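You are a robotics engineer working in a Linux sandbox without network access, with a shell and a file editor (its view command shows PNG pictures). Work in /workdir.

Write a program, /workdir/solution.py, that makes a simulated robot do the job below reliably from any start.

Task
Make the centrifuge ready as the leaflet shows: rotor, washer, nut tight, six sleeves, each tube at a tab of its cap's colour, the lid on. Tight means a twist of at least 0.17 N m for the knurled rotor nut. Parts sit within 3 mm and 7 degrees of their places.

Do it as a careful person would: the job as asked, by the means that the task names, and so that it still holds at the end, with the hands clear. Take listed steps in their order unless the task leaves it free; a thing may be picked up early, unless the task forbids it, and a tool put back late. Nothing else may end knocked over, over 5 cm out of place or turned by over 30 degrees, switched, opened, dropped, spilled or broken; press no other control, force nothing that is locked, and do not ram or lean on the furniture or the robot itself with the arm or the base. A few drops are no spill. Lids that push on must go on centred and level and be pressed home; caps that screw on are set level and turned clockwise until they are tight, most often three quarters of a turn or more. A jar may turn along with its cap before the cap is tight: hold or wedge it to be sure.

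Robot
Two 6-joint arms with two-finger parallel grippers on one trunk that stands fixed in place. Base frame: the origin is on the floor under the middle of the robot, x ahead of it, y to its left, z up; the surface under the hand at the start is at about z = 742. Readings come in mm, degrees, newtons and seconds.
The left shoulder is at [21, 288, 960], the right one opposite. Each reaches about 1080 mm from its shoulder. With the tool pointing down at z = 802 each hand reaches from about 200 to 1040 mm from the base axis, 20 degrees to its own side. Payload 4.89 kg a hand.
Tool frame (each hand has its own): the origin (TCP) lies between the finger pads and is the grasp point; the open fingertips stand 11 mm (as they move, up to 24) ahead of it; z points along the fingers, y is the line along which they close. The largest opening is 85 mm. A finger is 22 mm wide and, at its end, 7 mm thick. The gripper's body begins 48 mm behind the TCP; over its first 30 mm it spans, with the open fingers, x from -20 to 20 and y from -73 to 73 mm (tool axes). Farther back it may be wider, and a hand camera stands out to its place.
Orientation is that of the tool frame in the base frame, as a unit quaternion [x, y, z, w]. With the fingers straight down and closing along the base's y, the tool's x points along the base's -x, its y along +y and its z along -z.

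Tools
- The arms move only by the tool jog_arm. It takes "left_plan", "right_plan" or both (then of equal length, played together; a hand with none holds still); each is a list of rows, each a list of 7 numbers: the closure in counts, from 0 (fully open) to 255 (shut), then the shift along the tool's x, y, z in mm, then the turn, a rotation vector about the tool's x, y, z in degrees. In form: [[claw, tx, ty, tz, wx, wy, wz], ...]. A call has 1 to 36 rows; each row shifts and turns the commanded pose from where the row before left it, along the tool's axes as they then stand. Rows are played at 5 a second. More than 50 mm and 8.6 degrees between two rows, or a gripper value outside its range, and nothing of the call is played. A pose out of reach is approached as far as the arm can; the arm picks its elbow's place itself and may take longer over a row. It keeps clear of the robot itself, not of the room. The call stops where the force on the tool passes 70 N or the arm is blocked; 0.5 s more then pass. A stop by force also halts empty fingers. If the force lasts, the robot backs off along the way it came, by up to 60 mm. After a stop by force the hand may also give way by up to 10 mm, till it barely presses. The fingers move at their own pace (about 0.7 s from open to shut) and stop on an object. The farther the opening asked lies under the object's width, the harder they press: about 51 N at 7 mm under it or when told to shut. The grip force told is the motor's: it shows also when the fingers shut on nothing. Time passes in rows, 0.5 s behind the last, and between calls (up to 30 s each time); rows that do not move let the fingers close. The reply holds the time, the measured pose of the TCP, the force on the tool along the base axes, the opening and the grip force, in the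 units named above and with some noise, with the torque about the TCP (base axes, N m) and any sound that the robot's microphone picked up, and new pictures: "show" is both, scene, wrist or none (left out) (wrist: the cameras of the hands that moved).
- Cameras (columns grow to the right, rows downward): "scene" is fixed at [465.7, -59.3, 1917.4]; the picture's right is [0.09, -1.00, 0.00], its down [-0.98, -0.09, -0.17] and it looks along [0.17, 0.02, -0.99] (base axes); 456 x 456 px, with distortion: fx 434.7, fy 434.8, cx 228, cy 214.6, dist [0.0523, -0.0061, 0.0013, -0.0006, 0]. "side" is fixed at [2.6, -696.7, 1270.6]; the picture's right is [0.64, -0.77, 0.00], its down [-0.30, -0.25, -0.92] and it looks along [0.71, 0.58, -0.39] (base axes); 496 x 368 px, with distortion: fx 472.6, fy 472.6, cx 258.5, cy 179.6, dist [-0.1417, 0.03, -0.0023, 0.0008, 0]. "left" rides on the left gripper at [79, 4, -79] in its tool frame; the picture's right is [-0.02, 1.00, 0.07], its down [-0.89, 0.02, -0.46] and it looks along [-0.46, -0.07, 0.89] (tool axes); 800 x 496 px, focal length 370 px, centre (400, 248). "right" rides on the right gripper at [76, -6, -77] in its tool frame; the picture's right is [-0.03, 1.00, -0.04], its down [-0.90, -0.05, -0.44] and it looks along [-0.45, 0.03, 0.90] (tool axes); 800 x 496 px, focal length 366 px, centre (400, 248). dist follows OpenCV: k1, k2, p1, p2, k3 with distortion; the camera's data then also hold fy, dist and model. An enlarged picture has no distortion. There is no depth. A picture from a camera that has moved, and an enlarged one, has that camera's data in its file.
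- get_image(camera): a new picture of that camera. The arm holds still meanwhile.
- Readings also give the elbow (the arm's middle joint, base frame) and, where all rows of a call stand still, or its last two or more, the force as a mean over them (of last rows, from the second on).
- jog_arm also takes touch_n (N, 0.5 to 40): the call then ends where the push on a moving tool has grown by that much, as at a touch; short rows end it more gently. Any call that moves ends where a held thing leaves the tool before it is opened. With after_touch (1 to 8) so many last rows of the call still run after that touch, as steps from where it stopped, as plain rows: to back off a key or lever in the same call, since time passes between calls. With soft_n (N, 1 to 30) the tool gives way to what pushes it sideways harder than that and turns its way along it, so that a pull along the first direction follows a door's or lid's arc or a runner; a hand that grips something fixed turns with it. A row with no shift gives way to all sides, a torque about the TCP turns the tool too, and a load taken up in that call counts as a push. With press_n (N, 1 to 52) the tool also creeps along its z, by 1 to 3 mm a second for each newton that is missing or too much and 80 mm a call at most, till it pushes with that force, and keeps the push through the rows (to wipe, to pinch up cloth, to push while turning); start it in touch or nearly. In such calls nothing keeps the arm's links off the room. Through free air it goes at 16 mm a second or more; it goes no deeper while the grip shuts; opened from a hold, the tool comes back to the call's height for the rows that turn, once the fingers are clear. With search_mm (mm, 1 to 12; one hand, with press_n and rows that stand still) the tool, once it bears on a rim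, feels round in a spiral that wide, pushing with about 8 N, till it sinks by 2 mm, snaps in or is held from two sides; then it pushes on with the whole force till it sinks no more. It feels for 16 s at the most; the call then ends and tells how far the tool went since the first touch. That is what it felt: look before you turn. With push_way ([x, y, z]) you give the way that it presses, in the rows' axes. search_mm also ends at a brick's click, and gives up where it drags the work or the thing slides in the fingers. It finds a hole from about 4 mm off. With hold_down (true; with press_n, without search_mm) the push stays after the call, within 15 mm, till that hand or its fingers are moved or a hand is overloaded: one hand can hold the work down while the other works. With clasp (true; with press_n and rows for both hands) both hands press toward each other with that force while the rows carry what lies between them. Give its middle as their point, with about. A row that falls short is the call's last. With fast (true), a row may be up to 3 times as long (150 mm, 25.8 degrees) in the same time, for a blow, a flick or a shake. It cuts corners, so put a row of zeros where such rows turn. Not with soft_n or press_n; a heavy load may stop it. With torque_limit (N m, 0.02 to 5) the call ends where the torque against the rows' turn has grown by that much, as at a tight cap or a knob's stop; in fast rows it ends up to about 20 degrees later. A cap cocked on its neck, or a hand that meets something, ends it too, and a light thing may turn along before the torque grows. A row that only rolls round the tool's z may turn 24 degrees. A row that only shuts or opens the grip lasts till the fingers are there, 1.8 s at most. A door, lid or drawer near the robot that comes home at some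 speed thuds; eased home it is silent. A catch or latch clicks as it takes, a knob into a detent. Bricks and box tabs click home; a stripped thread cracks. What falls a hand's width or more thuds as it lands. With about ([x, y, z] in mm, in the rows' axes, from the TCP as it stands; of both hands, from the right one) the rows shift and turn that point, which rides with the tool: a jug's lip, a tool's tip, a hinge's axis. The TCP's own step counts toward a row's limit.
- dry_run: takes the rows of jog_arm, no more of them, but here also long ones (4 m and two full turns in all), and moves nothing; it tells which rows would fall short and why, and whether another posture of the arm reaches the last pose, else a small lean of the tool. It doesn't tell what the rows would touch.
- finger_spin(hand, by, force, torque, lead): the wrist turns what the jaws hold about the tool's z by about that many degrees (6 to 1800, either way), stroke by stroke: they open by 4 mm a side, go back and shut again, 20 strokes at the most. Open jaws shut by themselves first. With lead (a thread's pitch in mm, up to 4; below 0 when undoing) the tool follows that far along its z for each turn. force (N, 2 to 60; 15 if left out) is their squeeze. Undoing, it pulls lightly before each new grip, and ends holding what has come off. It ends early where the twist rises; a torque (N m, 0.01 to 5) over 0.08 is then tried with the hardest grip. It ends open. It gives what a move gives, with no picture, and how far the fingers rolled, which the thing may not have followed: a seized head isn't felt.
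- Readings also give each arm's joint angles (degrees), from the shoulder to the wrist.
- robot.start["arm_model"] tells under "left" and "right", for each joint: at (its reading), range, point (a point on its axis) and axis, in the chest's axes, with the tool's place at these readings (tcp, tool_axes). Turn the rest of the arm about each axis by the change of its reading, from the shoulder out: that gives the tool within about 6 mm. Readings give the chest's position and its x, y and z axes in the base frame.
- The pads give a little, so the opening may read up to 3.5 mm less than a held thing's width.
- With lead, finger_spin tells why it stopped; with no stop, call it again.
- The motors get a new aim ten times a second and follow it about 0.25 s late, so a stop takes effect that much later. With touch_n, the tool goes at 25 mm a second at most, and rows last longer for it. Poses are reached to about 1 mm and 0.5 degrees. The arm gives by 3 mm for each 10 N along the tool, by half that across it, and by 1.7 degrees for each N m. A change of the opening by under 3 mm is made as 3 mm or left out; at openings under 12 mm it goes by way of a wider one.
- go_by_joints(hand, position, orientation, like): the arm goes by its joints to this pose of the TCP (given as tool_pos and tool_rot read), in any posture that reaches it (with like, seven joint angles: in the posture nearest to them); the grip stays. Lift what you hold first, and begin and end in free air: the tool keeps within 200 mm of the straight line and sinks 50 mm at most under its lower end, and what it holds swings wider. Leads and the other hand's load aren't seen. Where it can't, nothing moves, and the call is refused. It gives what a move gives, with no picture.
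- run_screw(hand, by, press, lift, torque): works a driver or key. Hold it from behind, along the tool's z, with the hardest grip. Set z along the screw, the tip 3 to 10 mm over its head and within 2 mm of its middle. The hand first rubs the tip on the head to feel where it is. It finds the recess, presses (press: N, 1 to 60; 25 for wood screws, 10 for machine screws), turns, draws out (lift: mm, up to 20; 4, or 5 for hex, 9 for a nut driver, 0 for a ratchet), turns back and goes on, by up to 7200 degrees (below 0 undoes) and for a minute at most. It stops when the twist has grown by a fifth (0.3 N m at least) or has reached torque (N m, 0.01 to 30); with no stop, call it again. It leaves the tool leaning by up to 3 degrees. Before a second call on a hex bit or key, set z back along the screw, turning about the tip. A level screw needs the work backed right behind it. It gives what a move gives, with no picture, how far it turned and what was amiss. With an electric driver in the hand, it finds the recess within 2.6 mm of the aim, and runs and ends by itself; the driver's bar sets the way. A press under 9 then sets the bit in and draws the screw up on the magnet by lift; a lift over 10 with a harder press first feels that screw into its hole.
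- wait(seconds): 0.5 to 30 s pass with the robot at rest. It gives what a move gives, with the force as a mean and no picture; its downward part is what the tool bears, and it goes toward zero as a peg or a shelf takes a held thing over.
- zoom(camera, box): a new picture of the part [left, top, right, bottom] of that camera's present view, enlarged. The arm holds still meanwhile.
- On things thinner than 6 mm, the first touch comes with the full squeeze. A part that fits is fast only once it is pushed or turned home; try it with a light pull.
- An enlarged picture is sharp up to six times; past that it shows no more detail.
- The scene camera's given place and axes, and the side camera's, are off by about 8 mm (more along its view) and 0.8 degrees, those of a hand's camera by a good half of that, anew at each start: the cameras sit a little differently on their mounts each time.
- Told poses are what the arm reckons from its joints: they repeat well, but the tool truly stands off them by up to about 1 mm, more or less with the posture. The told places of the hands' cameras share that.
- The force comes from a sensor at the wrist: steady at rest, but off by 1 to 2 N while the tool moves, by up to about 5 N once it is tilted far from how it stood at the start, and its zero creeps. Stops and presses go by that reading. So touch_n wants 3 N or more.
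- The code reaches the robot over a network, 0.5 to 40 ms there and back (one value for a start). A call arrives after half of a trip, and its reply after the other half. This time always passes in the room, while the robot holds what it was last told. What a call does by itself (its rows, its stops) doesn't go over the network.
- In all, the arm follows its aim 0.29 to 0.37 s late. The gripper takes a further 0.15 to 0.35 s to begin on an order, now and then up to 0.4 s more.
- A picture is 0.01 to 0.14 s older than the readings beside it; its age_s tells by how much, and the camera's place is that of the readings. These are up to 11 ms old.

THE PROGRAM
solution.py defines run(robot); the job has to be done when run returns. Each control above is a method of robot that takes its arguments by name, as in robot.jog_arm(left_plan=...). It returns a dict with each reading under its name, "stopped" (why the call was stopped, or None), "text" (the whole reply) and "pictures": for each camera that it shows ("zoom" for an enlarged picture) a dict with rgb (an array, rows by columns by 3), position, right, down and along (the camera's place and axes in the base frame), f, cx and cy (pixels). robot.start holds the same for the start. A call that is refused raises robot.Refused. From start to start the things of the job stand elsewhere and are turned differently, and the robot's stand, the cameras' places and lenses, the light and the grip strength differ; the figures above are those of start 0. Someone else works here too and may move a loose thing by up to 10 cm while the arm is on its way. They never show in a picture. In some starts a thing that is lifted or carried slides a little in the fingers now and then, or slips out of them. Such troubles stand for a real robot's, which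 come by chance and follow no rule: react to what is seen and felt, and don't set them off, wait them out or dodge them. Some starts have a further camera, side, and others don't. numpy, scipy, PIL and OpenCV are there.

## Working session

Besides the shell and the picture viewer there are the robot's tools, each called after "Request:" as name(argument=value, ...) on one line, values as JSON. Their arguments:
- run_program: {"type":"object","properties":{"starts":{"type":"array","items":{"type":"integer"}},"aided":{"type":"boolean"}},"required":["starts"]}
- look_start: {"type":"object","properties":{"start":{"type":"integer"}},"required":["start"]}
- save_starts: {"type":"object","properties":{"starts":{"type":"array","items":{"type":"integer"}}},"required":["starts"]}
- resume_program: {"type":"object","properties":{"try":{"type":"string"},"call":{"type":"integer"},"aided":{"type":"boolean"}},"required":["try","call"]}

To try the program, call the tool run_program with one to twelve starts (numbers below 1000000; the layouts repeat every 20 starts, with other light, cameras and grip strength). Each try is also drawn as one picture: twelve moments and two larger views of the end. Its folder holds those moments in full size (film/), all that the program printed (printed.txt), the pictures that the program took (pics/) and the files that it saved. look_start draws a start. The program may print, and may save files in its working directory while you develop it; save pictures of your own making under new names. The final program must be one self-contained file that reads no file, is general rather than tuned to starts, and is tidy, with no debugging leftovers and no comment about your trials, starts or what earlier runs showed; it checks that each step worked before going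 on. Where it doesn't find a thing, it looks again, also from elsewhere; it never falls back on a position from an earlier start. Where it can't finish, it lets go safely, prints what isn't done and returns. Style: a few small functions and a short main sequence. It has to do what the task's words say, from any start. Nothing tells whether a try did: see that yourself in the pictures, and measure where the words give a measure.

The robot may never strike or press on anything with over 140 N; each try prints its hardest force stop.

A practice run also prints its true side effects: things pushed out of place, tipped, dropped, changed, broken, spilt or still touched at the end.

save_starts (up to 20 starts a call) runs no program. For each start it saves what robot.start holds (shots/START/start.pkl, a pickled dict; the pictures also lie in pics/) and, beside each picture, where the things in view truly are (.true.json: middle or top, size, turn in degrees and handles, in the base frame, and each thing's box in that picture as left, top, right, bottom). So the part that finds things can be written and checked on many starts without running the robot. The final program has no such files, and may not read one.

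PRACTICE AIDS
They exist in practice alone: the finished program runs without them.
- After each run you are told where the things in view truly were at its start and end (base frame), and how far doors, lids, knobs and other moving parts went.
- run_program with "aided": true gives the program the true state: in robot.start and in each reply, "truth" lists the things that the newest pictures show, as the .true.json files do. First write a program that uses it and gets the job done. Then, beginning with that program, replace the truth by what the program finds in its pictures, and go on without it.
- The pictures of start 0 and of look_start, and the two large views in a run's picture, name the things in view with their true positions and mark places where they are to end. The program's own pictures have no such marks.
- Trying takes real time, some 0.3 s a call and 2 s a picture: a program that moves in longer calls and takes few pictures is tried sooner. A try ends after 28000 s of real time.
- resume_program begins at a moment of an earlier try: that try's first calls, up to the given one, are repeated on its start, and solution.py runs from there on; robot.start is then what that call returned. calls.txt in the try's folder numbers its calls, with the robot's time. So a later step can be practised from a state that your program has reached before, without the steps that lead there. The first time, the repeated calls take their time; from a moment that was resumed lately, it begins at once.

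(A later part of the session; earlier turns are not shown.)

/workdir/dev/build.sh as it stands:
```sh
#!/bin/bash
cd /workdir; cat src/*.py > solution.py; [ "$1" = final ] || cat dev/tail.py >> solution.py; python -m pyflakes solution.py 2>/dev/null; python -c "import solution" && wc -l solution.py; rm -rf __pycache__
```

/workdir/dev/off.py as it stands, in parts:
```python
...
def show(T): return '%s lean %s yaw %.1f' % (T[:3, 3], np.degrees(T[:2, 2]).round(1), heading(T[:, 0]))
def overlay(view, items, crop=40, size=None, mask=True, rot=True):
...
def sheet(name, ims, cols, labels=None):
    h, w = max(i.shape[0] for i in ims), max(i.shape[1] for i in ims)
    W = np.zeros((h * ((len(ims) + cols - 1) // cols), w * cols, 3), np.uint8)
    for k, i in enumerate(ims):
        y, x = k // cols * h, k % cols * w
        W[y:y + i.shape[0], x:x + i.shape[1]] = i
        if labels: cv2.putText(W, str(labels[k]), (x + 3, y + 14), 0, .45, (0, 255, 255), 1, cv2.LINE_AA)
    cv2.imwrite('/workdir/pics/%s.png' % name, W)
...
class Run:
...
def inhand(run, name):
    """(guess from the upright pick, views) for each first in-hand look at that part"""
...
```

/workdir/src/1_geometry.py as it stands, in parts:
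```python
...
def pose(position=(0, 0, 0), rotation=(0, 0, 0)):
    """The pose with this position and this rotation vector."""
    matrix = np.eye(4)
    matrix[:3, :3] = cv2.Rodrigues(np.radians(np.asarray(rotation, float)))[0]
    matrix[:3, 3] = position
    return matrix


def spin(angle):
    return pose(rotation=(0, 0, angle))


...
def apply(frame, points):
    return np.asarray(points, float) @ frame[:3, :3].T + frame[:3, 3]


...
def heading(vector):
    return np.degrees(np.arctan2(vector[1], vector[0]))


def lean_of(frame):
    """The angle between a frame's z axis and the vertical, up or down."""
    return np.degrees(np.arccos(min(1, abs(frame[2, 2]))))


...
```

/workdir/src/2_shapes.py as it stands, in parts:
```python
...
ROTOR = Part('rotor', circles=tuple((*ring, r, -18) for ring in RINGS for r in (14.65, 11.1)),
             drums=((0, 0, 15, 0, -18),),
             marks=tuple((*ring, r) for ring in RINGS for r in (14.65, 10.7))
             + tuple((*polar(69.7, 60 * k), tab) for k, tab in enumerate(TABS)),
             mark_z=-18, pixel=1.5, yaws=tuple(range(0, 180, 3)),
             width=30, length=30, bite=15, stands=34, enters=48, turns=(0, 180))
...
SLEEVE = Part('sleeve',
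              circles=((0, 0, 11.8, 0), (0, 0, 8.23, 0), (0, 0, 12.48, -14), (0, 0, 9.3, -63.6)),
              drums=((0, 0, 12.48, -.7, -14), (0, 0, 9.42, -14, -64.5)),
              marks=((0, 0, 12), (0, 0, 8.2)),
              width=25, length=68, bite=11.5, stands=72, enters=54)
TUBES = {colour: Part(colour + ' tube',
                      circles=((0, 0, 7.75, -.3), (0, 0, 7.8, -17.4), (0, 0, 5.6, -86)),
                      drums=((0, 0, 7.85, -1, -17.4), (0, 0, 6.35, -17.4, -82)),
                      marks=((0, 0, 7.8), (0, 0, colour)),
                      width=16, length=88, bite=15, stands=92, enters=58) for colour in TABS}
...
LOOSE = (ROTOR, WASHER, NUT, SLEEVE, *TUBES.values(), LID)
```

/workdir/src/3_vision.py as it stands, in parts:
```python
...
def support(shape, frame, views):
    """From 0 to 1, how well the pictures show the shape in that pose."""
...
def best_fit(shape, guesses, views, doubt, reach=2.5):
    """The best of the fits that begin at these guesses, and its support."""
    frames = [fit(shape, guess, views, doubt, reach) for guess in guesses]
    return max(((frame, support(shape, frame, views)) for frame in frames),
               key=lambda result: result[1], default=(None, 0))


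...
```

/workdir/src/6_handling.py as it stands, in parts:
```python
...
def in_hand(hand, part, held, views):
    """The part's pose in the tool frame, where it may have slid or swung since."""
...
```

Request:
run_program(starts=[25,29,30,37,41,42], aided=true)

```text
start 25: the program ran to its end; ended at 346 s after 249 calls; force stops 0; side effects: spin sleeve2 was dropped, not set down; picture: runs/016_start25/film.png
truly, at the start (base frame, mm): benchtop centrifuge middle [657.0, 1.0, 818.0], turned -108.0 degrees; six-armed rotor middle [721.0, -311.0, 761.0], turned 118.0 degrees; rotor washer middle [750.0, -438.0, 757.0], turned -89.0 degrees; tube sleeve middle [584.0, -200.0, 776.0], turned -77.0 degrees; red-capped sample tube middle [504.0, -218.0, 790.0], turned 0.0 degrees; tube sleeve middle [546.0, -268.0, 780.0], turned 8.0 degrees; yellow-capped sample tube middle [483.0, -345.0, 790.0], turned 178.0 degrees; tube sleeve middle [538.0, -311.0, 780.0], turned -81.0 degrees; purple-capped sample tube middle [497.0, -260.0, 790.0], turned -19.0 degrees; tube sleeve middle [531.0, -353.0, 780.0], turned -141.0 degrees; red-capped sample tube middle [490.0, -302.0, 790.0], turned -26.0 degrees; tube sleeve middle [524.0, -395.0, 780.0], turned 63.0 degrees; yellow-capped sample tube middle [468.0, -430.0, 790.0], turned 168.0 degrees; tube sleeve middle [517.0, -438.0, 780.0], turned -173.0 degrees; purple-capped sample tube middle [476.0, -387.0, 790.0], turned 79.0 degrees; domed centrifuge lid middle [700.0, 307.0, 784.0], turned -108.0 degrees
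truly, at the end (base frame, mm): benchtop centrifuge middle [657.0, 1.0, 818.0], turned -108.0 degrees; six-armed rotor middle [721.0, -311.0, 761.0], turned 118.0 degrees; rotor washer middle [747.0, -463.0, 749.0], turned -68.0 degrees; tube sleeve middle [558.0, -164.0, 754.0], turned -151.0 degrees; red-capped sample tube middle [504.0, -218.0, 791.0], turned 0.0 degrees; tube sleeve middle [545.0, -268.0, 780.0], turned 13.0 degrees; yellow-capped sample tube middle [483.0, -345.0, 791.0], turned -176.0 degrees; tube sleeve middle [538.0, -311.0, 780.0], turned -81.0 degrees; purple-capped sample tube middle [497.0, -260.0, 791.0], turned -6.0 degrees; tube sleeve middle [531.0, -353.0, 780.0], turned -141.0 degrees; red-capped sample tube middle [490.0, -303.0, 791.0], turned -40.0 degrees; tube sleeve middle [524.0, -395.0, 780.0], turned 59.0 degrees; yellow-capped sample tube middle [468.0, -430.0, 791.0], turned 156.0 degrees; tube sleeve middle [517.0, -437.0, 780.0], turned -169.0 degrees; purple-capped sample tube middle [475.0, -387.0, 791.0], turned 84.0 degrees; domed centrifuge lid middle [700.0, 307.0, 784.0], turned -108.0 degrees
.............................................................................................................................................................................................................................................................................................................................................................................................................................................................................................................................................................................................................................................................................................................................................................................................................................................................................................................................................................................................................................................................................................................................................................................................................................................................................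................................................................................................................................................................................................................................................................................................................................................................................................................................................................................................................................................................................................................................................................................................................................................................................................................................................................................................................................................................................................................................................................................................................................................................................................................................................................................
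END calls 249 sim 346 real 370 cpu 13

start 29: the program ran to its end; ended at 374 s after 283 calls; force stops 0; side effects: spin sleeve4 was dropped, not set down; picture: runs/016_start29/film.png
truly, at the start (base frame, mm): benchtop centrifuge middle [579.0, 29.0, 822.0], turned -90.0 degrees; six-armed rotor middle [759.0, -196.0, 765.0], turned -81.0 degrees; rotor washer middle [761.0, -345.0, 760.0], turned 79.0 degrees; tube sleeve middle [568.0, -164.0, 780.0], turned 17.0 degrees; red-capped sample tube middle [515.0, -242.0, 794.0], turned -102.0 degrees; tube sleeve middle [564.0, -237.0, 784.0], turned -156.0 degrees; yellow-capped sample tube middle [535.0, -413.0, 794.0], turned -13.0 degrees; tube sleeve middle [569.0, -279.0, 784.0], turned 29.0 degrees; purple-capped sample tube middle [525.0, -328.0, 794.0], turned -120.0 degrees; tube sleeve middle [574.0, -322.0, 784.0], turned 27.0 degrees; red-capped sample tube middle [530.0, -370.0, 794.0], turned -17.0 degrees; tube sleeve middle [578.0, -365.0, 784.0], turned -7.0 degrees; yellow-capped sample tube middle [520.0, -285.0, 794.0], turned -124.0 degrees; tube sleeve middle [583.0, -407.0, 784.0], turned 20.0 degrees; purple-capped sample tube middle [510.0, -199.0, 794.0], turned -122.0 degrees; domed centrifuge lid middle [559.0, 402.0, 788.0], turned -156.0 degrees
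truly, at the end (base frame, mm): benchtop centrifuge middle [579.0, 29.0, 822.0], turned -90.0 degrees; six-armed rotor middle [759.0, -197.0, 765.0], turned -81.0 degrees; rotor washer middle [765.0, -320.0, 752.0], turned 113.0 degrees; tube sleeve middle [514.0, -168.0, 757.0], turned 104.0 degrees; red-capped sample tube middle [514.0, -243.0, 794.0], turned -98.0 degrees; tube sleeve middle [564.0, -237.0, 784.0], turned -156.0 degrees; yellow-capped sample tube middle [535.0, -413.0, 794.0], turned -11.0 degrees; tube sleeve middle [569.0, -279.0, 784.0], turned 17.0 degrees; purple-capped sample tube middle [525.0, -328.0, 794.0], turned -120.0 degrees; tube sleeve middle [574.0, -322.0, 784.0], turned 38.0 degrees; red-capped sample tube middle [532.0, -367.0, 794.0], turned -19.0 degrees; tube sleeve middle [578.0, -365.0, 784.0], turned -21.0 degrees; yellow-capped sample tube middle [520.0, -285.0, 794.0], turned -129.0 degrees; tube sleeve middle [583.0, -407.0, 784.0], turned 20.0 degrees; purple-capped sample tube middle [513.0, -200.0, 794.0], turned -110.0 degrees; domed centrifuge lid middle [559.0, 402.0, 788.0], turned -156.0 degrees
..........................................................................................................................................................................................................................................................................................................................................................................................................................................................................................................................................................................................................................................................................................................................................................................................................................................................................................................................................................................................................................................................................................................................................................................................................................................................................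...................................................................................................................................................................................................................................................................................................................................................................................................................................................................................................................................................................................................................................................................................................................................................................................................................................................................................................................................................................................................................................................................................................................................................................................................................................................................................
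END calls 283 sim 374 real 410 cpu 14

start 30: the program ran to its end; ended at 349 s after 263 calls; force stops 0; side effects: spin tube2 was dropped, not set down; picture: runs/016_start30/film.png
truly, at the start (base frame, mm): benchtop centrifuge middle [724.0, 115.0, 812.0], turned -87.0 degrees; six-armed rotor middle [775.0, -193.0, 755.0], turned 14.0 degrees; rotor washer middle [828.0, -316.0, 750.0], turned 95.0 degrees; tube sleeve middle [598.0, -94.0, 774.0], turned 55.0 degrees; red-capped sample tube middle [562.0, -186.0, 784.0], turned -175.0 degrees; tube sleeve middle [604.0, -137.0, 774.0], turned -116.0 degrees; yellow-capped sample tube middle [574.0, -272.0, 784.0], turned -96.0 degrees; tube sleeve middle [610.0, -180.0, 774.0], turned 5.0 degrees; purple-capped sample tube middle [550.0, -101.0, 784.0], turned -7.0 degrees; tube sleeve middle [616.0, -222.0, 774.0], turned 56.0 degrees; red-capped sample tube middle [568.0, -229.0, 784.0], turned -46.0 degrees; tube sleeve middle [622.0, -265.0, 774.0], turned 32.0 degrees; yellow-capped sample tube middle [556.0, -144.0, 784.0], turned -37.0 degrees; tube sleeve middle [621.0, -343.0, 770.0], turned -61.0 degrees; purple-capped sample tube middle [580.0, -314.0, 784.0], turned -169.0 degrees; domed centrifuge lid middle [699.0, 422.0, 778.0], turned -104.0 degrees
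truly, at the end (base frame, mm): benchtop centrifuge middle [724.0, 115.0, 812.0], turned -87.0 degrees; six-armed rotor middle [775.0, -193.0, 755.0], turned 15.0 degrees; rotor washer middle [826.0, -293.0, 746.0], turned 71.0 degrees; tube sleeve middle [599.0, -94.0, 774.0], turned 51.0 degrees; red-capped sample tube middle [562.0, -186.0, 784.0], turned 173.0 degrees; tube sleeve middle [604.0, -137.0, 774.0], turned -116.0 degrees; yellow-capped sample tube middle [574.0, -271.0, 784.0], turned -99.0 degrees; tube sleeve middle [610.0, -180.0, 774.0], turned 9.0 degrees; purple-capped sample tube middle [550.0, -102.0, 784.0], turned -7.0 degrees; tube sleeve middle [616.0, -222.0, 774.0], turned 61.0 degrees; red-capped sample tube middle [567.0, -230.0, 784.0], turned -46.0 degrees; tube sleeve middle [622.0, -265.0, 774.0], turned 28.0 degrees; yellow-capped sample tube middle [556.0, -144.0, 784.0], turned -33.0 degrees; tube sleeve middle [621.0, -343.0, 770.0], turned -63.0 degrees; purple-capped sample tube middle [578.0, -314.0, 784.0], turned -162.0 degrees; domed centrifuge lid middle [699.0, 422.0, 778.0], turned -104.0 degrees
.................................................................................................................................................................................................................................................................................................................................................................................................................................................................................................................................................................................................................................................................................................................................................................................................................................................................................................................................................................................................................................................................................................................................................................................................................................................................................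............................................................................................................................................................................................................................................................................................................................................................................................................................................................................................................................................................................................................................................................................................................................................................................................................................................................................................................................................................................................................................................................................................................................................................................................................................................................................
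END calls 263 sim 349 real 389 cpu 15

start 37: the program ran to its end; ended at 322 s after 246 calls; force stops 0; side effects: spin sleeve4 was dropped, not set down; picture: runs/016_start37/film.png
truly, at the start (base frame, mm): benchtop centrifuge middle [582.0, 36.0, 822.0], turned -78.0 degrees; six-armed rotor middle [587.0, -271.0, 765.0], turned -142.0 degrees; rotor washer middle [608.0, -403.0, 761.0], turned 91.0 degrees; tube sleeve middle [448.0, -160.0, 784.0], turned 47.0 degrees; red-capped sample tube middle [368.0, -320.0, 794.0], turned -30.0 degrees; tube sleeve middle [440.0, -202.0, 784.0], turned -14.0 degrees; yellow-capped sample tube middle [376.0, -278.0, 794.0], turned -12.0 degrees; tube sleeve middle [432.0, -245.0, 784.0], turned 9.0 degrees; purple-capped sample tube middle [360.0, -362.0, 794.0], turned -16.0 degrees; tube sleeve middle [424.0, -287.0, 784.0], turned -108.0 degrees; red-capped sample tube middle [384.0, -236.0, 794.0], turned 176.0 degrees; tube sleeve middle [416.0, -329.0, 784.0], turned -54.0 degrees; yellow-capped sample tube middle [399.0, -151.0, 794.0], turned -164.0 degrees; tube sleeve middle [426.0, -420.0, 780.0], turned -94.0 degrees; purple-capped sample tube middle [392.0, -193.0, 794.0], turned 104.0 degrees; domed centrifuge lid middle [577.0, 361.0, 788.0], turned 73.0 degrees
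truly, at the end (base frame, mm): benchtop centrifuge middle [582.0, 36.0, 822.0], turned -78.0 degrees; six-armed rotor middle [587.0, -271.0, 765.0], turned -142.0 degrees; rotor washer middle [608.0, -430.0, 753.0], turned 16.0 degrees; tube sleeve middle [448.0, -160.0, 784.0], turned 66.0 degrees; red-capped sample tube middle [367.0, -320.0, 794.0], turned -30.0 degrees; tube sleeve middle [439.0, -202.0, 784.0], turned -19.0 degrees; yellow-capped sample tube middle [376.0, -278.0, 794.0], turned -21.0 degrees; tube sleeve middle [432.0, -245.0, 784.0], turned 9.0 degrees; purple-capped sample tube middle [360.0, -362.0, 794.0], turned -16.0 degrees; tube sleeve middle [424.0, -287.0, 784.0], turned -108.0 degrees; red-capped sample tube middle [384.0, -235.0, 794.0], turned -171.0 degrees; tube sleeve middle [415.0, -329.0, 784.0], turned -68.0 degrees; yellow-capped sample tube middle [399.0, -150.0, 794.0], turned -164.0 degrees; tube sleeve middle [425.0, -419.0, 780.0], turned -83.0 degrees; purple-capped sample tube middle [391.0, -193.0, 794.0], turned 102.0 degrees; domed centrifuge lid middle [577.0, 361.0, 788.0], turned 73.0 degrees
.............................................................................................................................................................................................................................................................................................................................................................................................................................................................................................................................................................................................................................................................................................................................................................................................................................................................................................................................................................................................................................................................................................................................................................................................................................................................................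................................................................................................................................................................................................................................................................................................................................................................................................................................................................................................................................................................................................................................................................................................................................................................................................................................................................................................................................................................................................................................................................................................................................................................................................................................................................................
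END calls 246 sim 322 real 344 cpu 14

start 41: the program ran to its end; ended at 338 s after 261 calls; force stops 0; side effects: none; picture: runs/016_start41/film.png
truly, at the start (base frame, mm): benchtop centrifuge middle [677.0, 26.0, 824.0], turned 73.0 degrees; six-armed rotor middle [761.0, -233.0, 767.0], turned -74.0 degrees; rotor washer middle [812.0, -350.0, 762.0], turned 94.0 degrees; tube sleeve middle [576.0, -180.0, 786.0], turned -155.0 degrees; red-capped sample tube middle [540.0, -313.0, 796.0], turned 59.0 degrees; tube sleeve middle [580.0, -223.0, 786.0], turned -143.0 degrees; yellow-capped sample tube middle [532.0, -227.0, 796.0], turned 43.0 degrees; tube sleeve middle [585.0, -265.0, 786.0], turned 85.0 degrees; purple-capped sample tube middle [528.0, -185.0, 796.0], turned 107.0 degrees; tube sleeve middle [589.0, -308.0, 786.0], turned -97.0 degrees; red-capped sample tube middle [544.0, -356.0, 796.0], turned 29.0 degrees; tube sleeve middle [593.0, -351.0, 786.0], turned 43.0 degrees; yellow-capped sample tube middle [548.0, -399.0, 796.0], turned 121.0 degrees; tube sleeve middle [597.0, -394.0, 786.0], turned 136.0 degrees; purple-capped sample tube middle [536.0, -270.0, 796.0], turned -131.0 degrees; domed centrifuge lid middle [646.0, 380.0, 790.0], turned -9.0 degrees
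truly, at the end (base frame, mm): benchtop centrifuge middle [677.0, 26.0, 824.0], turned 73.0 degrees; six-armed rotor middle [762.0, -237.0, 767.0], turned -74.0 degrees; rotor washer middle [811.0, -335.0, 759.0], turned 117.0 degrees; tube sleeve middle [576.0, -180.0, 786.0], turned -163.0 degrees; red-capped sample tube middle [540.0, -313.0, 796.0], turned 66.0 degrees; tube sleeve middle [581.0, -223.0, 786.0], turned -159.0 degrees; yellow-capped sample tube middle [531.0, -228.0, 796.0], turned 38.0 degrees; tube sleeve middle [585.0, -266.0, 786.0], turned 78.0 degrees; purple-capped sample tube middle [528.0, -185.0, 796.0], turned 112.0 degrees; tube sleeve middle [588.0, -308.0, 786.0], turned -95.0 degrees; red-capped sample tube middle [544.0, -356.0, 796.0], turned 28.0 degrees; tube sleeve middle [593.0, -351.0, 786.0], turned 27.0 degrees; yellow-capped sample tube middle [548.0, -399.0, 796.0], turned 121.0 degrees; tube sleeve middle [596.0, -394.0, 786.0], turned 128.0 degrees; purple-capped sample tube middle [536.0, -271.0, 796.0], turned -153.0 degrees; domed centrifuge lid middle [646.0, 380.0, 790.0], turned -9.0 degrees
................................................................................................................................................................................................................................................................................................................................................................................................................................................................................................................................................................................................................................................................................................................................................................................................................................................................................................................................................................................................................................................................................................................................................................................................................................................................................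.............................................................................................................................................................................................................................................................................................................................................................................................................................................................................................................................................................................................................................................................................................................................................................................................................................................................................................................................................................................................................................................................................................................................................................................................................................................................................
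END calls 261 sim 338 real 374 cpu 15

start 42: the program ran to its end; ended at 333 s after 250 calls; force stops 0; side effects: spin sleeve1 was dropped, not set down; picture: runs/016_start42/film.png
truly, at the start (base frame, mm): benchtop centrifuge middle [750.0, 49.0, 823.0], turned -65.0 degrees; six-armed rotor middle [818.0, -220.0, 767.0], turned -92.0 degrees; rotor washer middle [870.0, -335.0, 762.0], turned 94.0 degrees; tube sleeve middle [671.0, -210.0, 785.0], turned -61.0 degrees; red-capped sample tube middle [632.0, -262.0, 795.0], turned -137.0 degrees; tube sleeve middle [680.0, -252.0, 785.0], turned 34.0 degrees; yellow-capped sample tube middle [667.0, -431.0, 795.0], turned -25.0 degrees; tube sleeve middle [689.0, -295.0, 785.0], turned -83.0 degrees; purple-capped sample tube middle [623.0, -220.0, 795.0], turned -69.0 degrees; tube sleeve middle [697.0, -337.0, 785.0], turned -63.0 degrees; red-capped sample tube middle [658.0, -389.0, 795.0], turned -29.0 degrees; tube sleeve middle [706.0, -379.0, 785.0], turned 79.0 degrees; yellow-capped sample tube middle [641.0, -305.0, 795.0], turned -146.0 degrees; tube sleeve middle [715.0, -421.0, 785.0], turned 98.0 degrees; purple-capped sample tube middle [649.0, -347.0, 795.0], turned -78.0 degrees; domed centrifuge lid middle [694.0, 408.0, 789.0], turned -105.0 degrees
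truly, at the end (base frame, mm): benchtop centrifuge middle [750.0, 49.0, 823.0], turned -65.0 degrees; six-armed rotor middle [819.0, -220.0, 767.0], turned -92.0 degrees; rotor washer middle [868.0, -311.0, 758.0], turned 92.0 degrees; tube sleeve middle [671.0, -211.0, 785.0], turned -60.0 degrees; red-capped sample tube middle [632.0, -263.0, 795.0], turned -137.0 degrees; tube sleeve middle [679.0, -253.0, 785.0], turned 41.0 degrees; yellow-capped sample tube middle [667.0, -431.0, 795.0], turned -33.0 degrees; tube sleeve middle [688.0, -295.0, 785.0], turned -77.0 degrees; purple-capped sample tube middle [623.0, -221.0, 795.0], turned -75.0 degrees; tube sleeve middle [697.0, -337.0, 785.0], turned -63.0 degrees; red-capped sample tube middle [658.0, -389.0, 795.0], turned -30.0 degrees; tube sleeve middle [706.0, -379.0, 785.0], turned 79.0 degrees; yellow-capped sample tube middle [640.0, -304.0, 795.0], turned -143.0 degrees; tube sleeve middle [715.0, -421.0, 785.0], turned 93.0 degrees; purple-capped sample tube middle [649.0, -348.0, 795.0], turned -72.0 degrees; domed centrifuge lid middle [694.0, 408.0, 789.0], turned -105.0 degrees
.............................................................................................................................................................................................................................................................................................................................................................................................................................................................................................................................................................................................................................................................................................................................................................................................................................................................................................................................................................................................................................................................................................................................................................................................................................................................................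................................................................................................................................................................................................................................................................................................................................................................................................................................................................................................................................................................................................................................................................................................................................................................................................................................................................................................................................................................................................................................................................................................................................................................................................................................................................................
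END calls 250 sim 333 real 359 cpu 14
```

```bash
cd /workdir && cp keep/src_015/*.py /tmp/ && dev/build.sh >/dev/null; for d in runs/016*; do echo == $d; grep -E "^DROP|^TROUBLE" $d/printed.txt | grep -vE "(tube|sleeve) h .* [0-4]$" | cut -c1-110 | tr '\n' ';'; echo; done; grep -B3 -A1 "left the tool.*\]$" runs/016*/printed.txt | cut -c1-200
```

```text
== runs/016_start25
DROP washer h 30 v42 [ -4. -25.   7.] 0;DROP nut h 27 v58 None None;DROP nut h 50 v70 None None;DROP nut h 51 v82 None None;DROP nut h 62 v97 None None;DROP sleeve h 54 v113 [-26.  36.  12.] 87;
== runs/016_start29
DROP washer h 30 v42 [ 1.  1. 15.] 0;DROP washer h 41 v54 [ 0.  2. 15.] 0;DROP washer h 42 v66 [-1. -5. 15.] 0;DROP washer h 46 v78 [-0.  0. 15.] 0;DROP washer h 40 v90 [ 6. 29.  7.] 0;DROP nut h 53 v107 None None;DROP nut h 33 v119 None None;DROP nut h 47 v131 None None;DROP nut h 44 v143 None None;DROP nut h 39 v155 None None;DROP sleeve h 49 v167 [-54.  -4.  12.] 87;DROP red tube h 62 v231 [ 3.  3. 49.] 8;DROP purple tube h 51 v271 [ 3. -1. 49.] 5;
== runs/016_start30
DROP washer h 61 v42 [ 0.  1. 15.] 0;DROP washer h 47 v54 [ 1.  7. 15.] 0;DROP washer h 39 v66 [ 2. -6. 15.] 0;DROP washer h 62 v78 [ 1. -0. 15.] 0;DROP washer h 56 v90 [-2. 21. 11.] 17;DROP nut h 62 v106 None None;TROUBLE the nut is not where it was seen;
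== runs/016_start37
DROP washer h 30 v42 [ -0. -27.   7.] 0;DROP nut h 25 v58 None None;DROP nut h 32 v70 None None;DROP nut h 52 v82 None None;DROP nut h 22 v94 None None;DROP nut h 35 v106 None None;TROUBLE touch;
== runs/016_start41
DROP washer h 29 v42 [-0. -5. 15.] 0;DROP washer h 58 v54 [-1. 22. 12.] 20;DROP nut h 43 v70 None None;DROP nut h 25 v82 None None;DROP nut h 39 v94 None None;TROUBLE the nut is not where it was seen;TROUBLE stopped in row 5 (right hand): the held thing left the tool; the commanded pose is now the measured on;
== runs/016_start42
DROP washer h 38 v42 [-1. 25. 13.] 18;DROP nut h 36 v58 None None;DROP nut h 34 v70 None None;DROP nut h 40 v82 None None;DROP nut h 55 v94 None None;DROP nut h 64 v106 None None;
runs/016_start41/printed.txt-    #232 300s r 3  [ 547.6 -399.1  866.3] l[-0.5  0.1] y-15.2 F[-0.2, -0.2, 0.4] T[0.03, -0.03, 0.0] gap 25.8 j7 1.6 
runs/016_start41/printed.txt-    #233 302s r 5 {'touch_n': 10} [ 547.6 -398.9  848.4] l[-0.5  0.1] y-15.2 F[-0.1, 0.2, 0.4] T[-0.01, -0.02, -0.01] gap 25.8 j7 1.6 
runs/016_start41/printed.txt-    #234 303s r 1  [ 547.6 -398.9  848.4] l[-0.5  0.1] y-14.7 F[-0.3, 0.5, 0.8] T[-0.07, -0.06, 0.0] gap 15.6 j7 1.1 
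runs/016_start41/printed.txt:    #235 304s r 5  [ 547.4 -398.9  885.3] l[-0.6 -0. ] y-14.7 F[0.6, 0.1, -0.5] T[-0.01, 0.08, -0.01] gap 0.0 j7 1.1 ['stopped in row 5 (right hand): the held thing left t
runs/016_start41/printed.txt-TROUBLE stopped in row 5 (right hand): the held thing left the tool; the commanded pose is now the measured one
```

```bash
cd /workdir && cat > /tmp/a.py <<'EOF'
exec(open('dev/off.py').read())
ims=[];lab=[]
for s,n in [(25,42),(29,90),(30,90),(37,42),(41,54),(42,42),(30,106),(41,94),(25,82),(25,97),(25,113),(29,167)]:
    v=Run('016_start%d'%s)(n); im=v.rgb[::-1,::-1,::-1]
    ims.append(cv2.resize(im[200:400,280:520],None,fx=1.5,fy=1.5,interpolation=cv2.INTER_CUBIC)); lab.append((s,n))
sheet('a',ims,4,lab)
EOF
python /tmp/a.py; grep -B14 "TROUBLE touch" runs/016_start37/printed.txt | cut -c1-200
```

```text
      TRUTH #162 tube sleeve [ 447. -160.  844.] tilt 0 yaw 47.0 inhand [ 0.31  0.1  46.5 ]
    #163 220s r 1  [ 447.5 -159.9  890.5] l[0.2 0.1] y15.1 F[-0.4, 0.1, -0.5] T[0.0, -0.05, 0.0] gap 31.3 j7 2.2 
    #164 222s r 3  [ 447.5 -159.9  966.1] l[0.1 0.1] y15.1 F[-0.5, 0.0, -0.3] T[0.01, -0.06, 0.0] gap 31.3 j7 2.2 
    #165 224s r 3  [ 443.  -172.8  952.3] l[0.1 0.1] y17.1 F[-0.8, 0.1, -0.1] T[-0.01, -0.1, 0.01] gap 84.7 j7 -1.4 
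DROP sleeve h 60 v166 [ 0. -0. 38.] 0
  choose_grip(sleeve, [ 424.  -286.3  817.7] l[-0.   0.1] y0.0) -> [-0.  0. 12.] l[0. 0.] y180.0
    #167 225s r 5  [ 423.5 -286.   936.9] l[-0.1  0.1] y0.2 F[-0.4, 0.3, 0.0] T[-0.03, -0.05, 0.01] gap 35.4 j7 -0.1 
  sightings(sleeve, v168) -> ([ 423.8 -286.6  818.4] l[0.1 0.2] y0.0)
    #169 227s r 3  [ 423.3 -286.1  874.4] l[-0.1  0.1] y0.2 F[-0.5, -0.4, 0.0] T[0.07, -0.06, 0.02] gap 35.4 j7 -0.2 
  best_fit(sleeve, (v168, v170)) -> ([ 424.1 -286.6  817.7] l[0.  0.1] y-0.0, 0.74)
  approach(sleeve) -> [ 424.1 -286.6  817.7] l[0.  0.1] y-0.0
  choose_grip(sleeve, [ 424.1 -286.6  817.7] l[0.  0.1] y-0.0) -> [-0.  0. 12.] l[0. 0.] y180.0
    #171 228s r 3  [ 423.8 -286.2  843.8] l[-0.1  0.1] y-0.3 F[-0.7, 0.0, -0.2] T[0.02, -0.1, 0.02] gap 35.4 j7 0.3 
    #172 230s r 4 {'touch_n': 10} [ 424.6 -286.4  834.5] l[-0.1  0.1] y-0.3 F[-0.6, -0.4, 0.1] T[0.06, -0.1, 0.01] gap 35.4 j7 0.3 ["stopped in row 4 (right hand): the force on the tool changed by as 
TROUBLE touch
```

View /workdir/pics/a.png

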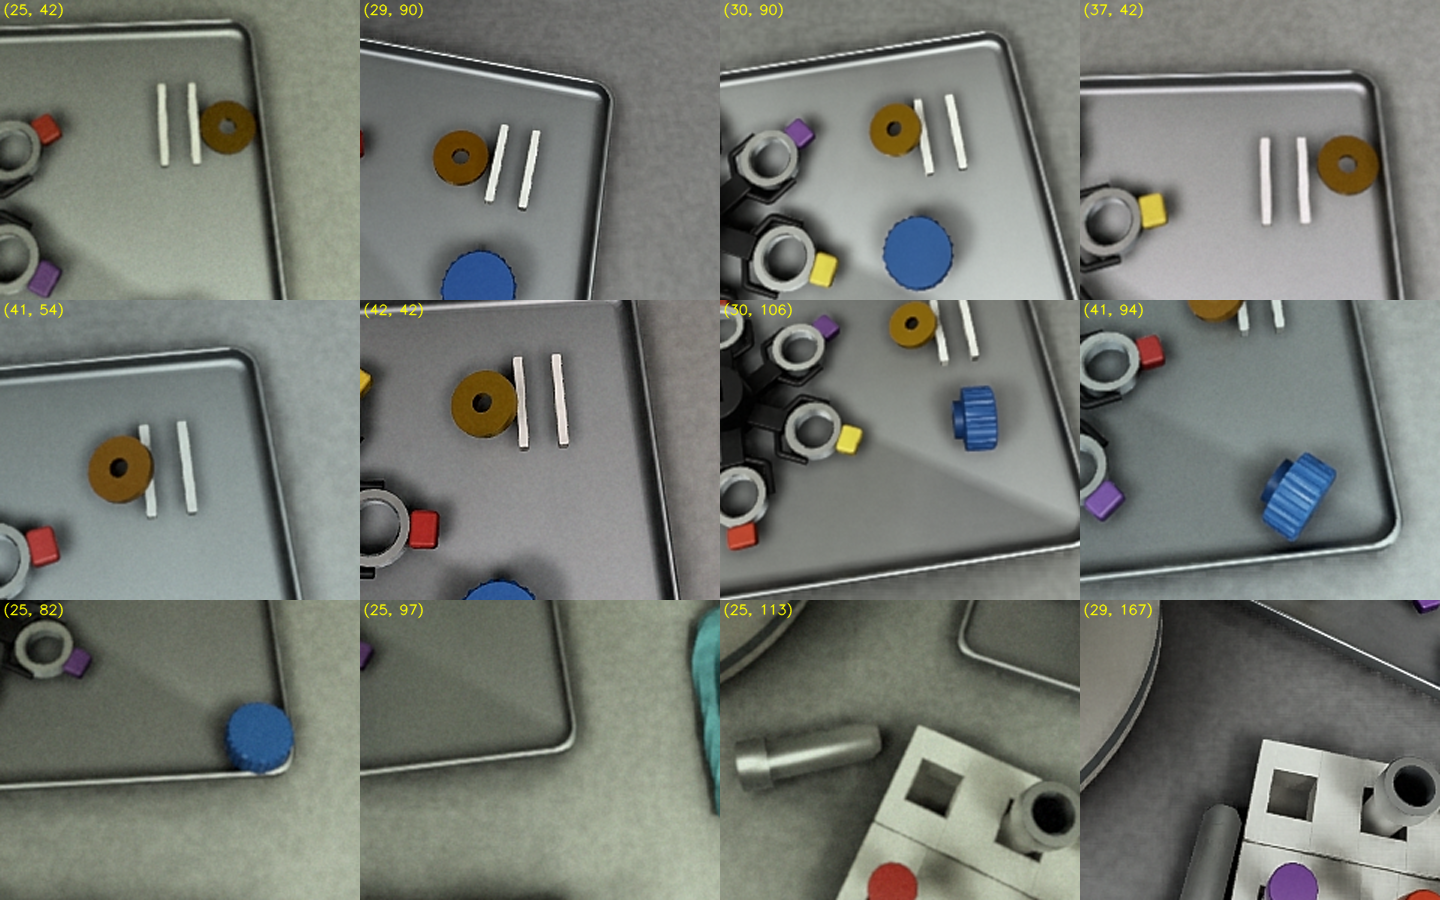

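```bash
cd /workdir
grep -A7 -E "^    #299 " runs/015_start48/printed.txt | cut -c1-150;  grep -A7 -E "^    #323 " runs/015_start42/printed.txt | cut -c1-150; grep -A6 -E "^    #(166|198) " runs/015_start43/printed.txt | grep -E "best_fit.sl|line_up" | cut -c1-150
cat > /tmp/a.py <<'EOF'
exec(open('dev/off.py').read())
ims=[];lab=[]
for run,name,n in [('015_start48','yellow tube',300),('015_start42','purple tube',324)]:
    R=Run(run)
    for G,vs in inhand(run,name):
        if not np.allclose(vs[0].tool,R(n).tool): continue
        part=TUBES[name.split()[0]]
        F,s=best_fit(part,[G],vs,(.7,.7,1,1,1,2),1.5)
        print(show(inv(vs[0].tool)@G),show(inv(vs[0].tool)@F),s,support(part,G,vs))
        ims+= [overlay(vs[1],[(part,G)],size=(350,600),mask=False),overlay(vs[1],[(part,F)],size=(350,600),mask=False)]
sheet('a',ims,4)
EOF
python /tmp/a.py
```

```text
    #299 505s r 11  [ 529.9  -78.9 1012.3] l[-0.1  0.2] y27.1 F[-0.5, -0.1, -0.2] T[0.0, -0.09, 0.0] gap 15.5 j7 -4.3 
      TRUTH #299 yellow-capped sample tube [531. -79. 961.] tilt 1 yaw 44.0 inhand [-0.98 -0.39 51.3 ]
  best_fit(centrifuge, (v300)) -> ([ 563.1 -116.8  887.3] l[0. 0.] y71.9, 0.59)
  best_fit(yellow tube, (v300, v301)) -> ([ 528.9  -77.8 1003.3] l[-1.2  1.1] y42.0, 0.54)
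  best_fit(yellow tube, (v301)) -> ([ 532.   -76.4 1000.3] l[3.7 2.8] y42.1, 0.65)
  best_fit(yellow tube, (v300, v301)) -> ([ 531.6  -76.5 1000.7] l[3.5 2.7] y42.0, 0.65)
  line_up(yellow tube) -> [-2.6  1.4 11.6] l[-4.3  0.6] y165.0
    #302 507s r 3  [527.4 -83.  968.6] l[-3.5 -2.4] y27.1 F[-0.7, 0.1, 0.1] T[-0.01, -0.1, 0.01] gap 15.5 j7 -5.0 
    #323 528s r 15  [ 782.5   91.9 1024.2] l[-7.4 -3.1] y24.6 F[1.9, -0.2, -0.1] T[0.0, 0.24, 0.03] gap 15.6 j7 2.2 
      TRUTH #323 purple-capped sample tube [786.  94. 971.] tilt 2 yaw -53.0 inhand [ 3.43  0.67 53.24]
  best_fit(centrifuge, (v324)) -> ([754.9  51.1 898.1] l[0. 0.] y114.3, 0.72)
  best_fit(purple tube, (v324, v325)) -> ([ 784.6   92.1 1013.5] l[-1.7 -0.9] y24.7, 0.49)
  best_fit(purple tube, (v325)) -> ([ 786.4   92.7 1012.2] l[-1.1 -0.9] y24.7, 0.59)
  best_fit(purple tube, (v324, v325)) -> ([ 786.1   92.6 1012.3] l[-1.1 -0.8] y24.7, 0.55)
  line_up(purple tube) -> [-1.9 -0.8 12.3] l[-6.7 -0.5] y179.8
    #326 530s r 3  [781.1  91.1 980.1] l[-6.3 -2.5] y24.1 F[0.7, -0.9, -0.1] T[0.13, 0.09, 0.04] gap 15.6 j7 2.7 
  best_fit(sleeve, (v167, v168)) -> ([750.7 149.9 994.8] l[-0.3  0.3] y-21.4, 0.68)
  best_fit(sleeve, (v168)) -> ([750.1 149.5 995.8] l[-0.4  0.2] y-21.5, 0.71)
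  line_up(sleeve) -> [ 0.1 -0.1 11.7] l[-7.7  0. ] y-134.6
  best_fit(sleeve, (v199, v200)) -> ([803.7  83.3 991.4] l[-0.2 -0.8] y38.8, 0.29)
  best_fit(sleeve, (v200)) -> ([802.6  82.6 997.1] l[-1.  -1.2] y38.8, 0.80)
  best_fit(sleeve, (v199, v200)) -> ([802.5  82.5 997.1] l[-1.3 -1.4] y38.8, 0.75)
  line_up(sleeve) -> [1.7 0.  8.1] l[-6.3  0.2] y179.8
[ 0.2 -0.8  7.7] lean [-0.1  0.1] yaw 180.0 [0.49 0.62 8.59] lean [0.8 0.4] yaw 180.0 0.49063468714056613 0.2450778923110755
[ 0.2 -0.1  9.8] lean [-7.9 -0.2] yaw -180.0 [-0.45 -0.66 10.79] lean [-6.1 -0.3] yaw -180.0 0.49511358629049607 0.3557059050904487
```

View /workdir/pics/a.png

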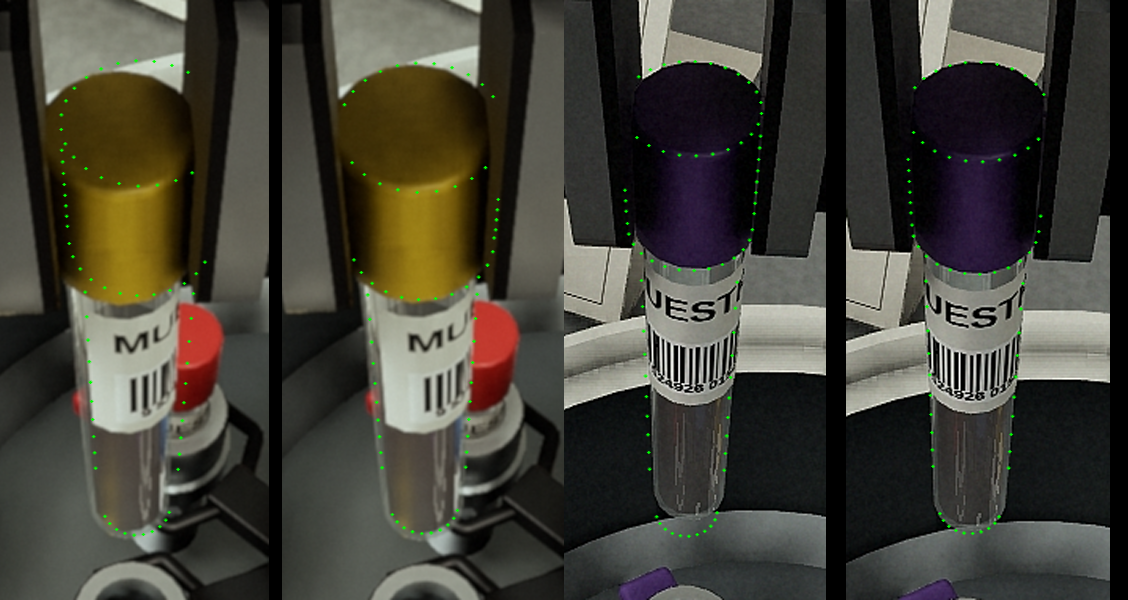

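```bash
cd /workdir && nproc && cat > dev/bench_slide.py <<'EOF'
exec(open('dev/off.py').read())
import multiprocessing as mp
cv2.setNumThreads(1)
PARTS = {p.name: p for p in LOOSE}
class Hd: pass
def steps(x, z, sw, tw): return pose((x, 0, z + 18), (0, sw, tw)) @ pose((0, 0, -18))
def variant(gain=.15, rounds=2, k=2, pen=0, n=4):
    S = [steps(*(i * e)) for e in np.diag((2.5, 2.5, 4, 4)) for i in range(-n, n + 1) if i] + [pose()]
    def f(hand, part, held, views):
        doubt = .7, .7, 1, 1, 1, 2
        frame, score = best_fit(part, [hand.pose @ held], views, doubt, 1.5)
        slid = held
        for _ in range(rounds):
            slid = inv(hand.pose) @ best_fit(part, [hand.pose @ s @ slid for s in S], views[-1:], np.multiply(doubt, k), 2)[0]
        other, sc = best_fit(part, [hand.pose @ slid], views, doubt, 1.5)
        return inv(hand.pose) @ (other if sc > score + gain else frame)
    return f
def old(hand, part, held, views):
    try: return in_hand(hand, part, held, views)
    except Trouble: return held
V = eval(sys.argv[1])
def job(a):
    run, name = a; part = PARTS[name]; out = []; rng = np.random.default_rng(len(name) + int(run[-2:]))
    for G, vs in inhand(run, name)[:2]:
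        h = Hd(); h.pose = vs[0].tool; held = inv(h.pose) @ G
        if part is ROTOR:
            held = max((held @ spin(a) for a in np.arange(0, 60, 1.)), key=lambda t: support(part, h.pose @ t, vs))
        ref = inv(h.pose) @ best_fit(part, [h.pose @ held], vs, (.7, .7, 1, 1, 1, 2), 1.5)[0]
        for rep in range(3 if part is SLEEVE or 'tube' in name else 5):
            s = rng.normal(0, 1, 4) * (3, 4, 6, 5) * (rng.random(4) < .6) * (rep > 0)
            row = []
            for f in V:
                e = f(h, part, steps(*s) @ held, vs); d = inv(ref) @ e
                tip = apply(d, (0, 0, -part.length)) - (0, 0, -part.length)
                row.append([norm(tip[:2]), abs(tip[2]), lean_of(d), abs(heading(d[:, 0])) * (part is ROTOR)])
            out.append((name.split()[-1], rep > 0, row))
    return out
runs = [os.path.basename(d) for d in sorted(glob.glob('runs/015*'))]
t0 = time.time()
with mp.Pool() as p: R = sum(p.map(job, list(product(runs, PARTS))), [])
for k in 'rotor washer nut sleeve tube lid'.split():
    for slid in False, True:
        A = np.array([r for n, s, r in R if n == k and s == slid])
        bad = (A[..., 0] > 1.5) | (A[..., 1] > 2.5) | (A[..., 2] > 4) | (A[..., 3] > 1.5)
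        print('%-7s slid %d n %3d bad' % (k, slid, len(A)), bad.sum(0), 'median tip', np.median(A[..., 0], 0), 'lean', np.median(A[..., 2], 0))
print(time.time() - t0)
EOF
OMP_NUM_THREADS=1 python dev/bench_slide.py "[old, variant(), variant(.1), variant(.15, 3, 1), variant(.15, 2, 4)]"
```

```text
2
Still running in the background as job /tmp/bash_jobs.1000/3b5ac25f2c16 (pid 4663).
```

```bash
cat /tmp/bash_jobs.1000/3b5ac25f2c16/stdout /tmp/bash_jobs.1000/3b5ac25f2c16/stderr
```

```text
2
rotor   slid 0 n  11 bad [0 0 0 0 0] median tip [0. 0. 0. 0. 0.] lean [0. 0. 0. 0. 0.]
rotor   slid 1 n  44 bad [14  2  2  1  2] median tip [0.01 0.01 0.01 0.01 0.01] lean [0.03 0.02 0.02 0.02 0.02]
washer  slid 0 n  10 bad [0 0 0 0 0] median tip [0. 0. 0. 0. 0.] lean [0. 0. 0. 0. 0.]
washer  slid 1 n  40 bad [0 3 3 3 3] median tip [0.31 0.27 0.27 0.36 0.31] lean [0.44 0.39 0.39 0.53 0.4 ]
nut     slid 0 n  10 bad [0 0 0 0 0] median tip [0. 0. 0. 0. 0.] lean [0. 0. 0. 0. 0.]
nut     slid 1 n  40 bad [0 2 1 2 2] median tip [0.17 0.2  0.18 0.2  0.2 ] lean [0.12 0.16 0.14 0.17 0.16]
sleeve  slid 0 n  20 bad [1 1 1 1 1] median tip [0. 0. 0. 0. 0.] lean [0. 0. 0. 0. 0.]
sleeve  slid 1 n  40 bad [5 5 5 5 5] median tip [0.18 0.19 0.19 0.16 0.14] lean [0.08 0.09 0.09 0.08 0.07]
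tube    slid 0 n  60 bad [2 0 0 0 0] median tip [0. 0. 0. 0. 0.] lean [0. 0. 0. 0. 0.]
tube    slid 1 n 120 bad [28 34 27 33 35] median tip [0.38 0.38 0.36 0.38 0.4 ] lean [0.45 0.46 0.45 0.41 0.47]
lid     slid 0 n  10 bad [0 0 0 0 0] median tip [0. 0. 0. 0. 0.] lean [0. 0. 0. 0. 0.]
lid     slid 1 n  40 bad [4 6 6 3 5] median tip [0.02 0.03 0.03 0.02 0.03] lean [0.03 0.03 0.03 0.02 0.03]
887.8571724891663
```

```bash
cd /workdir && python - <<'EOF'
s=open('dev/bench_slide.py').read()
s=s.replace("def variant(gain=.15, rounds=2, k=2, pen=0, n=4):","def variant(gain=.15, rounds=2, k=2, rnd=0, n=4):")
s=s.replace("    def f(hand","    if rnd: S = [pose()] + [steps(*x) for x in np.random.default_rng(0).normal(0, (3, 4, 6, 5), (rnd, 4))]\n    def f(hand")
s=s.replace("[:2]:","[:1]:")
open('dev/bench_slide.py','w').write(s)
EOF
OMP_NUM_THREADS=1 timeout 560 python dev/bench_slide.py "[old, variant(.12,2,2,40), variant(.12,2,1,40), variant(.12,1,2,80)]"
```

```text
(no output)
```

```bash
cd /workdir && (OMP_NUM_THREADS=1 OPENBLAS_NUM_THREADS=1 nohup python dev/bench_slide.py "[old, variant(.12,2,2,40), variant(.12,2,1,40), variant(.12,1,2,80)]" > /tmp/slide.txt 2>&1 &); sleep 2; echo started
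```

```text
started
```

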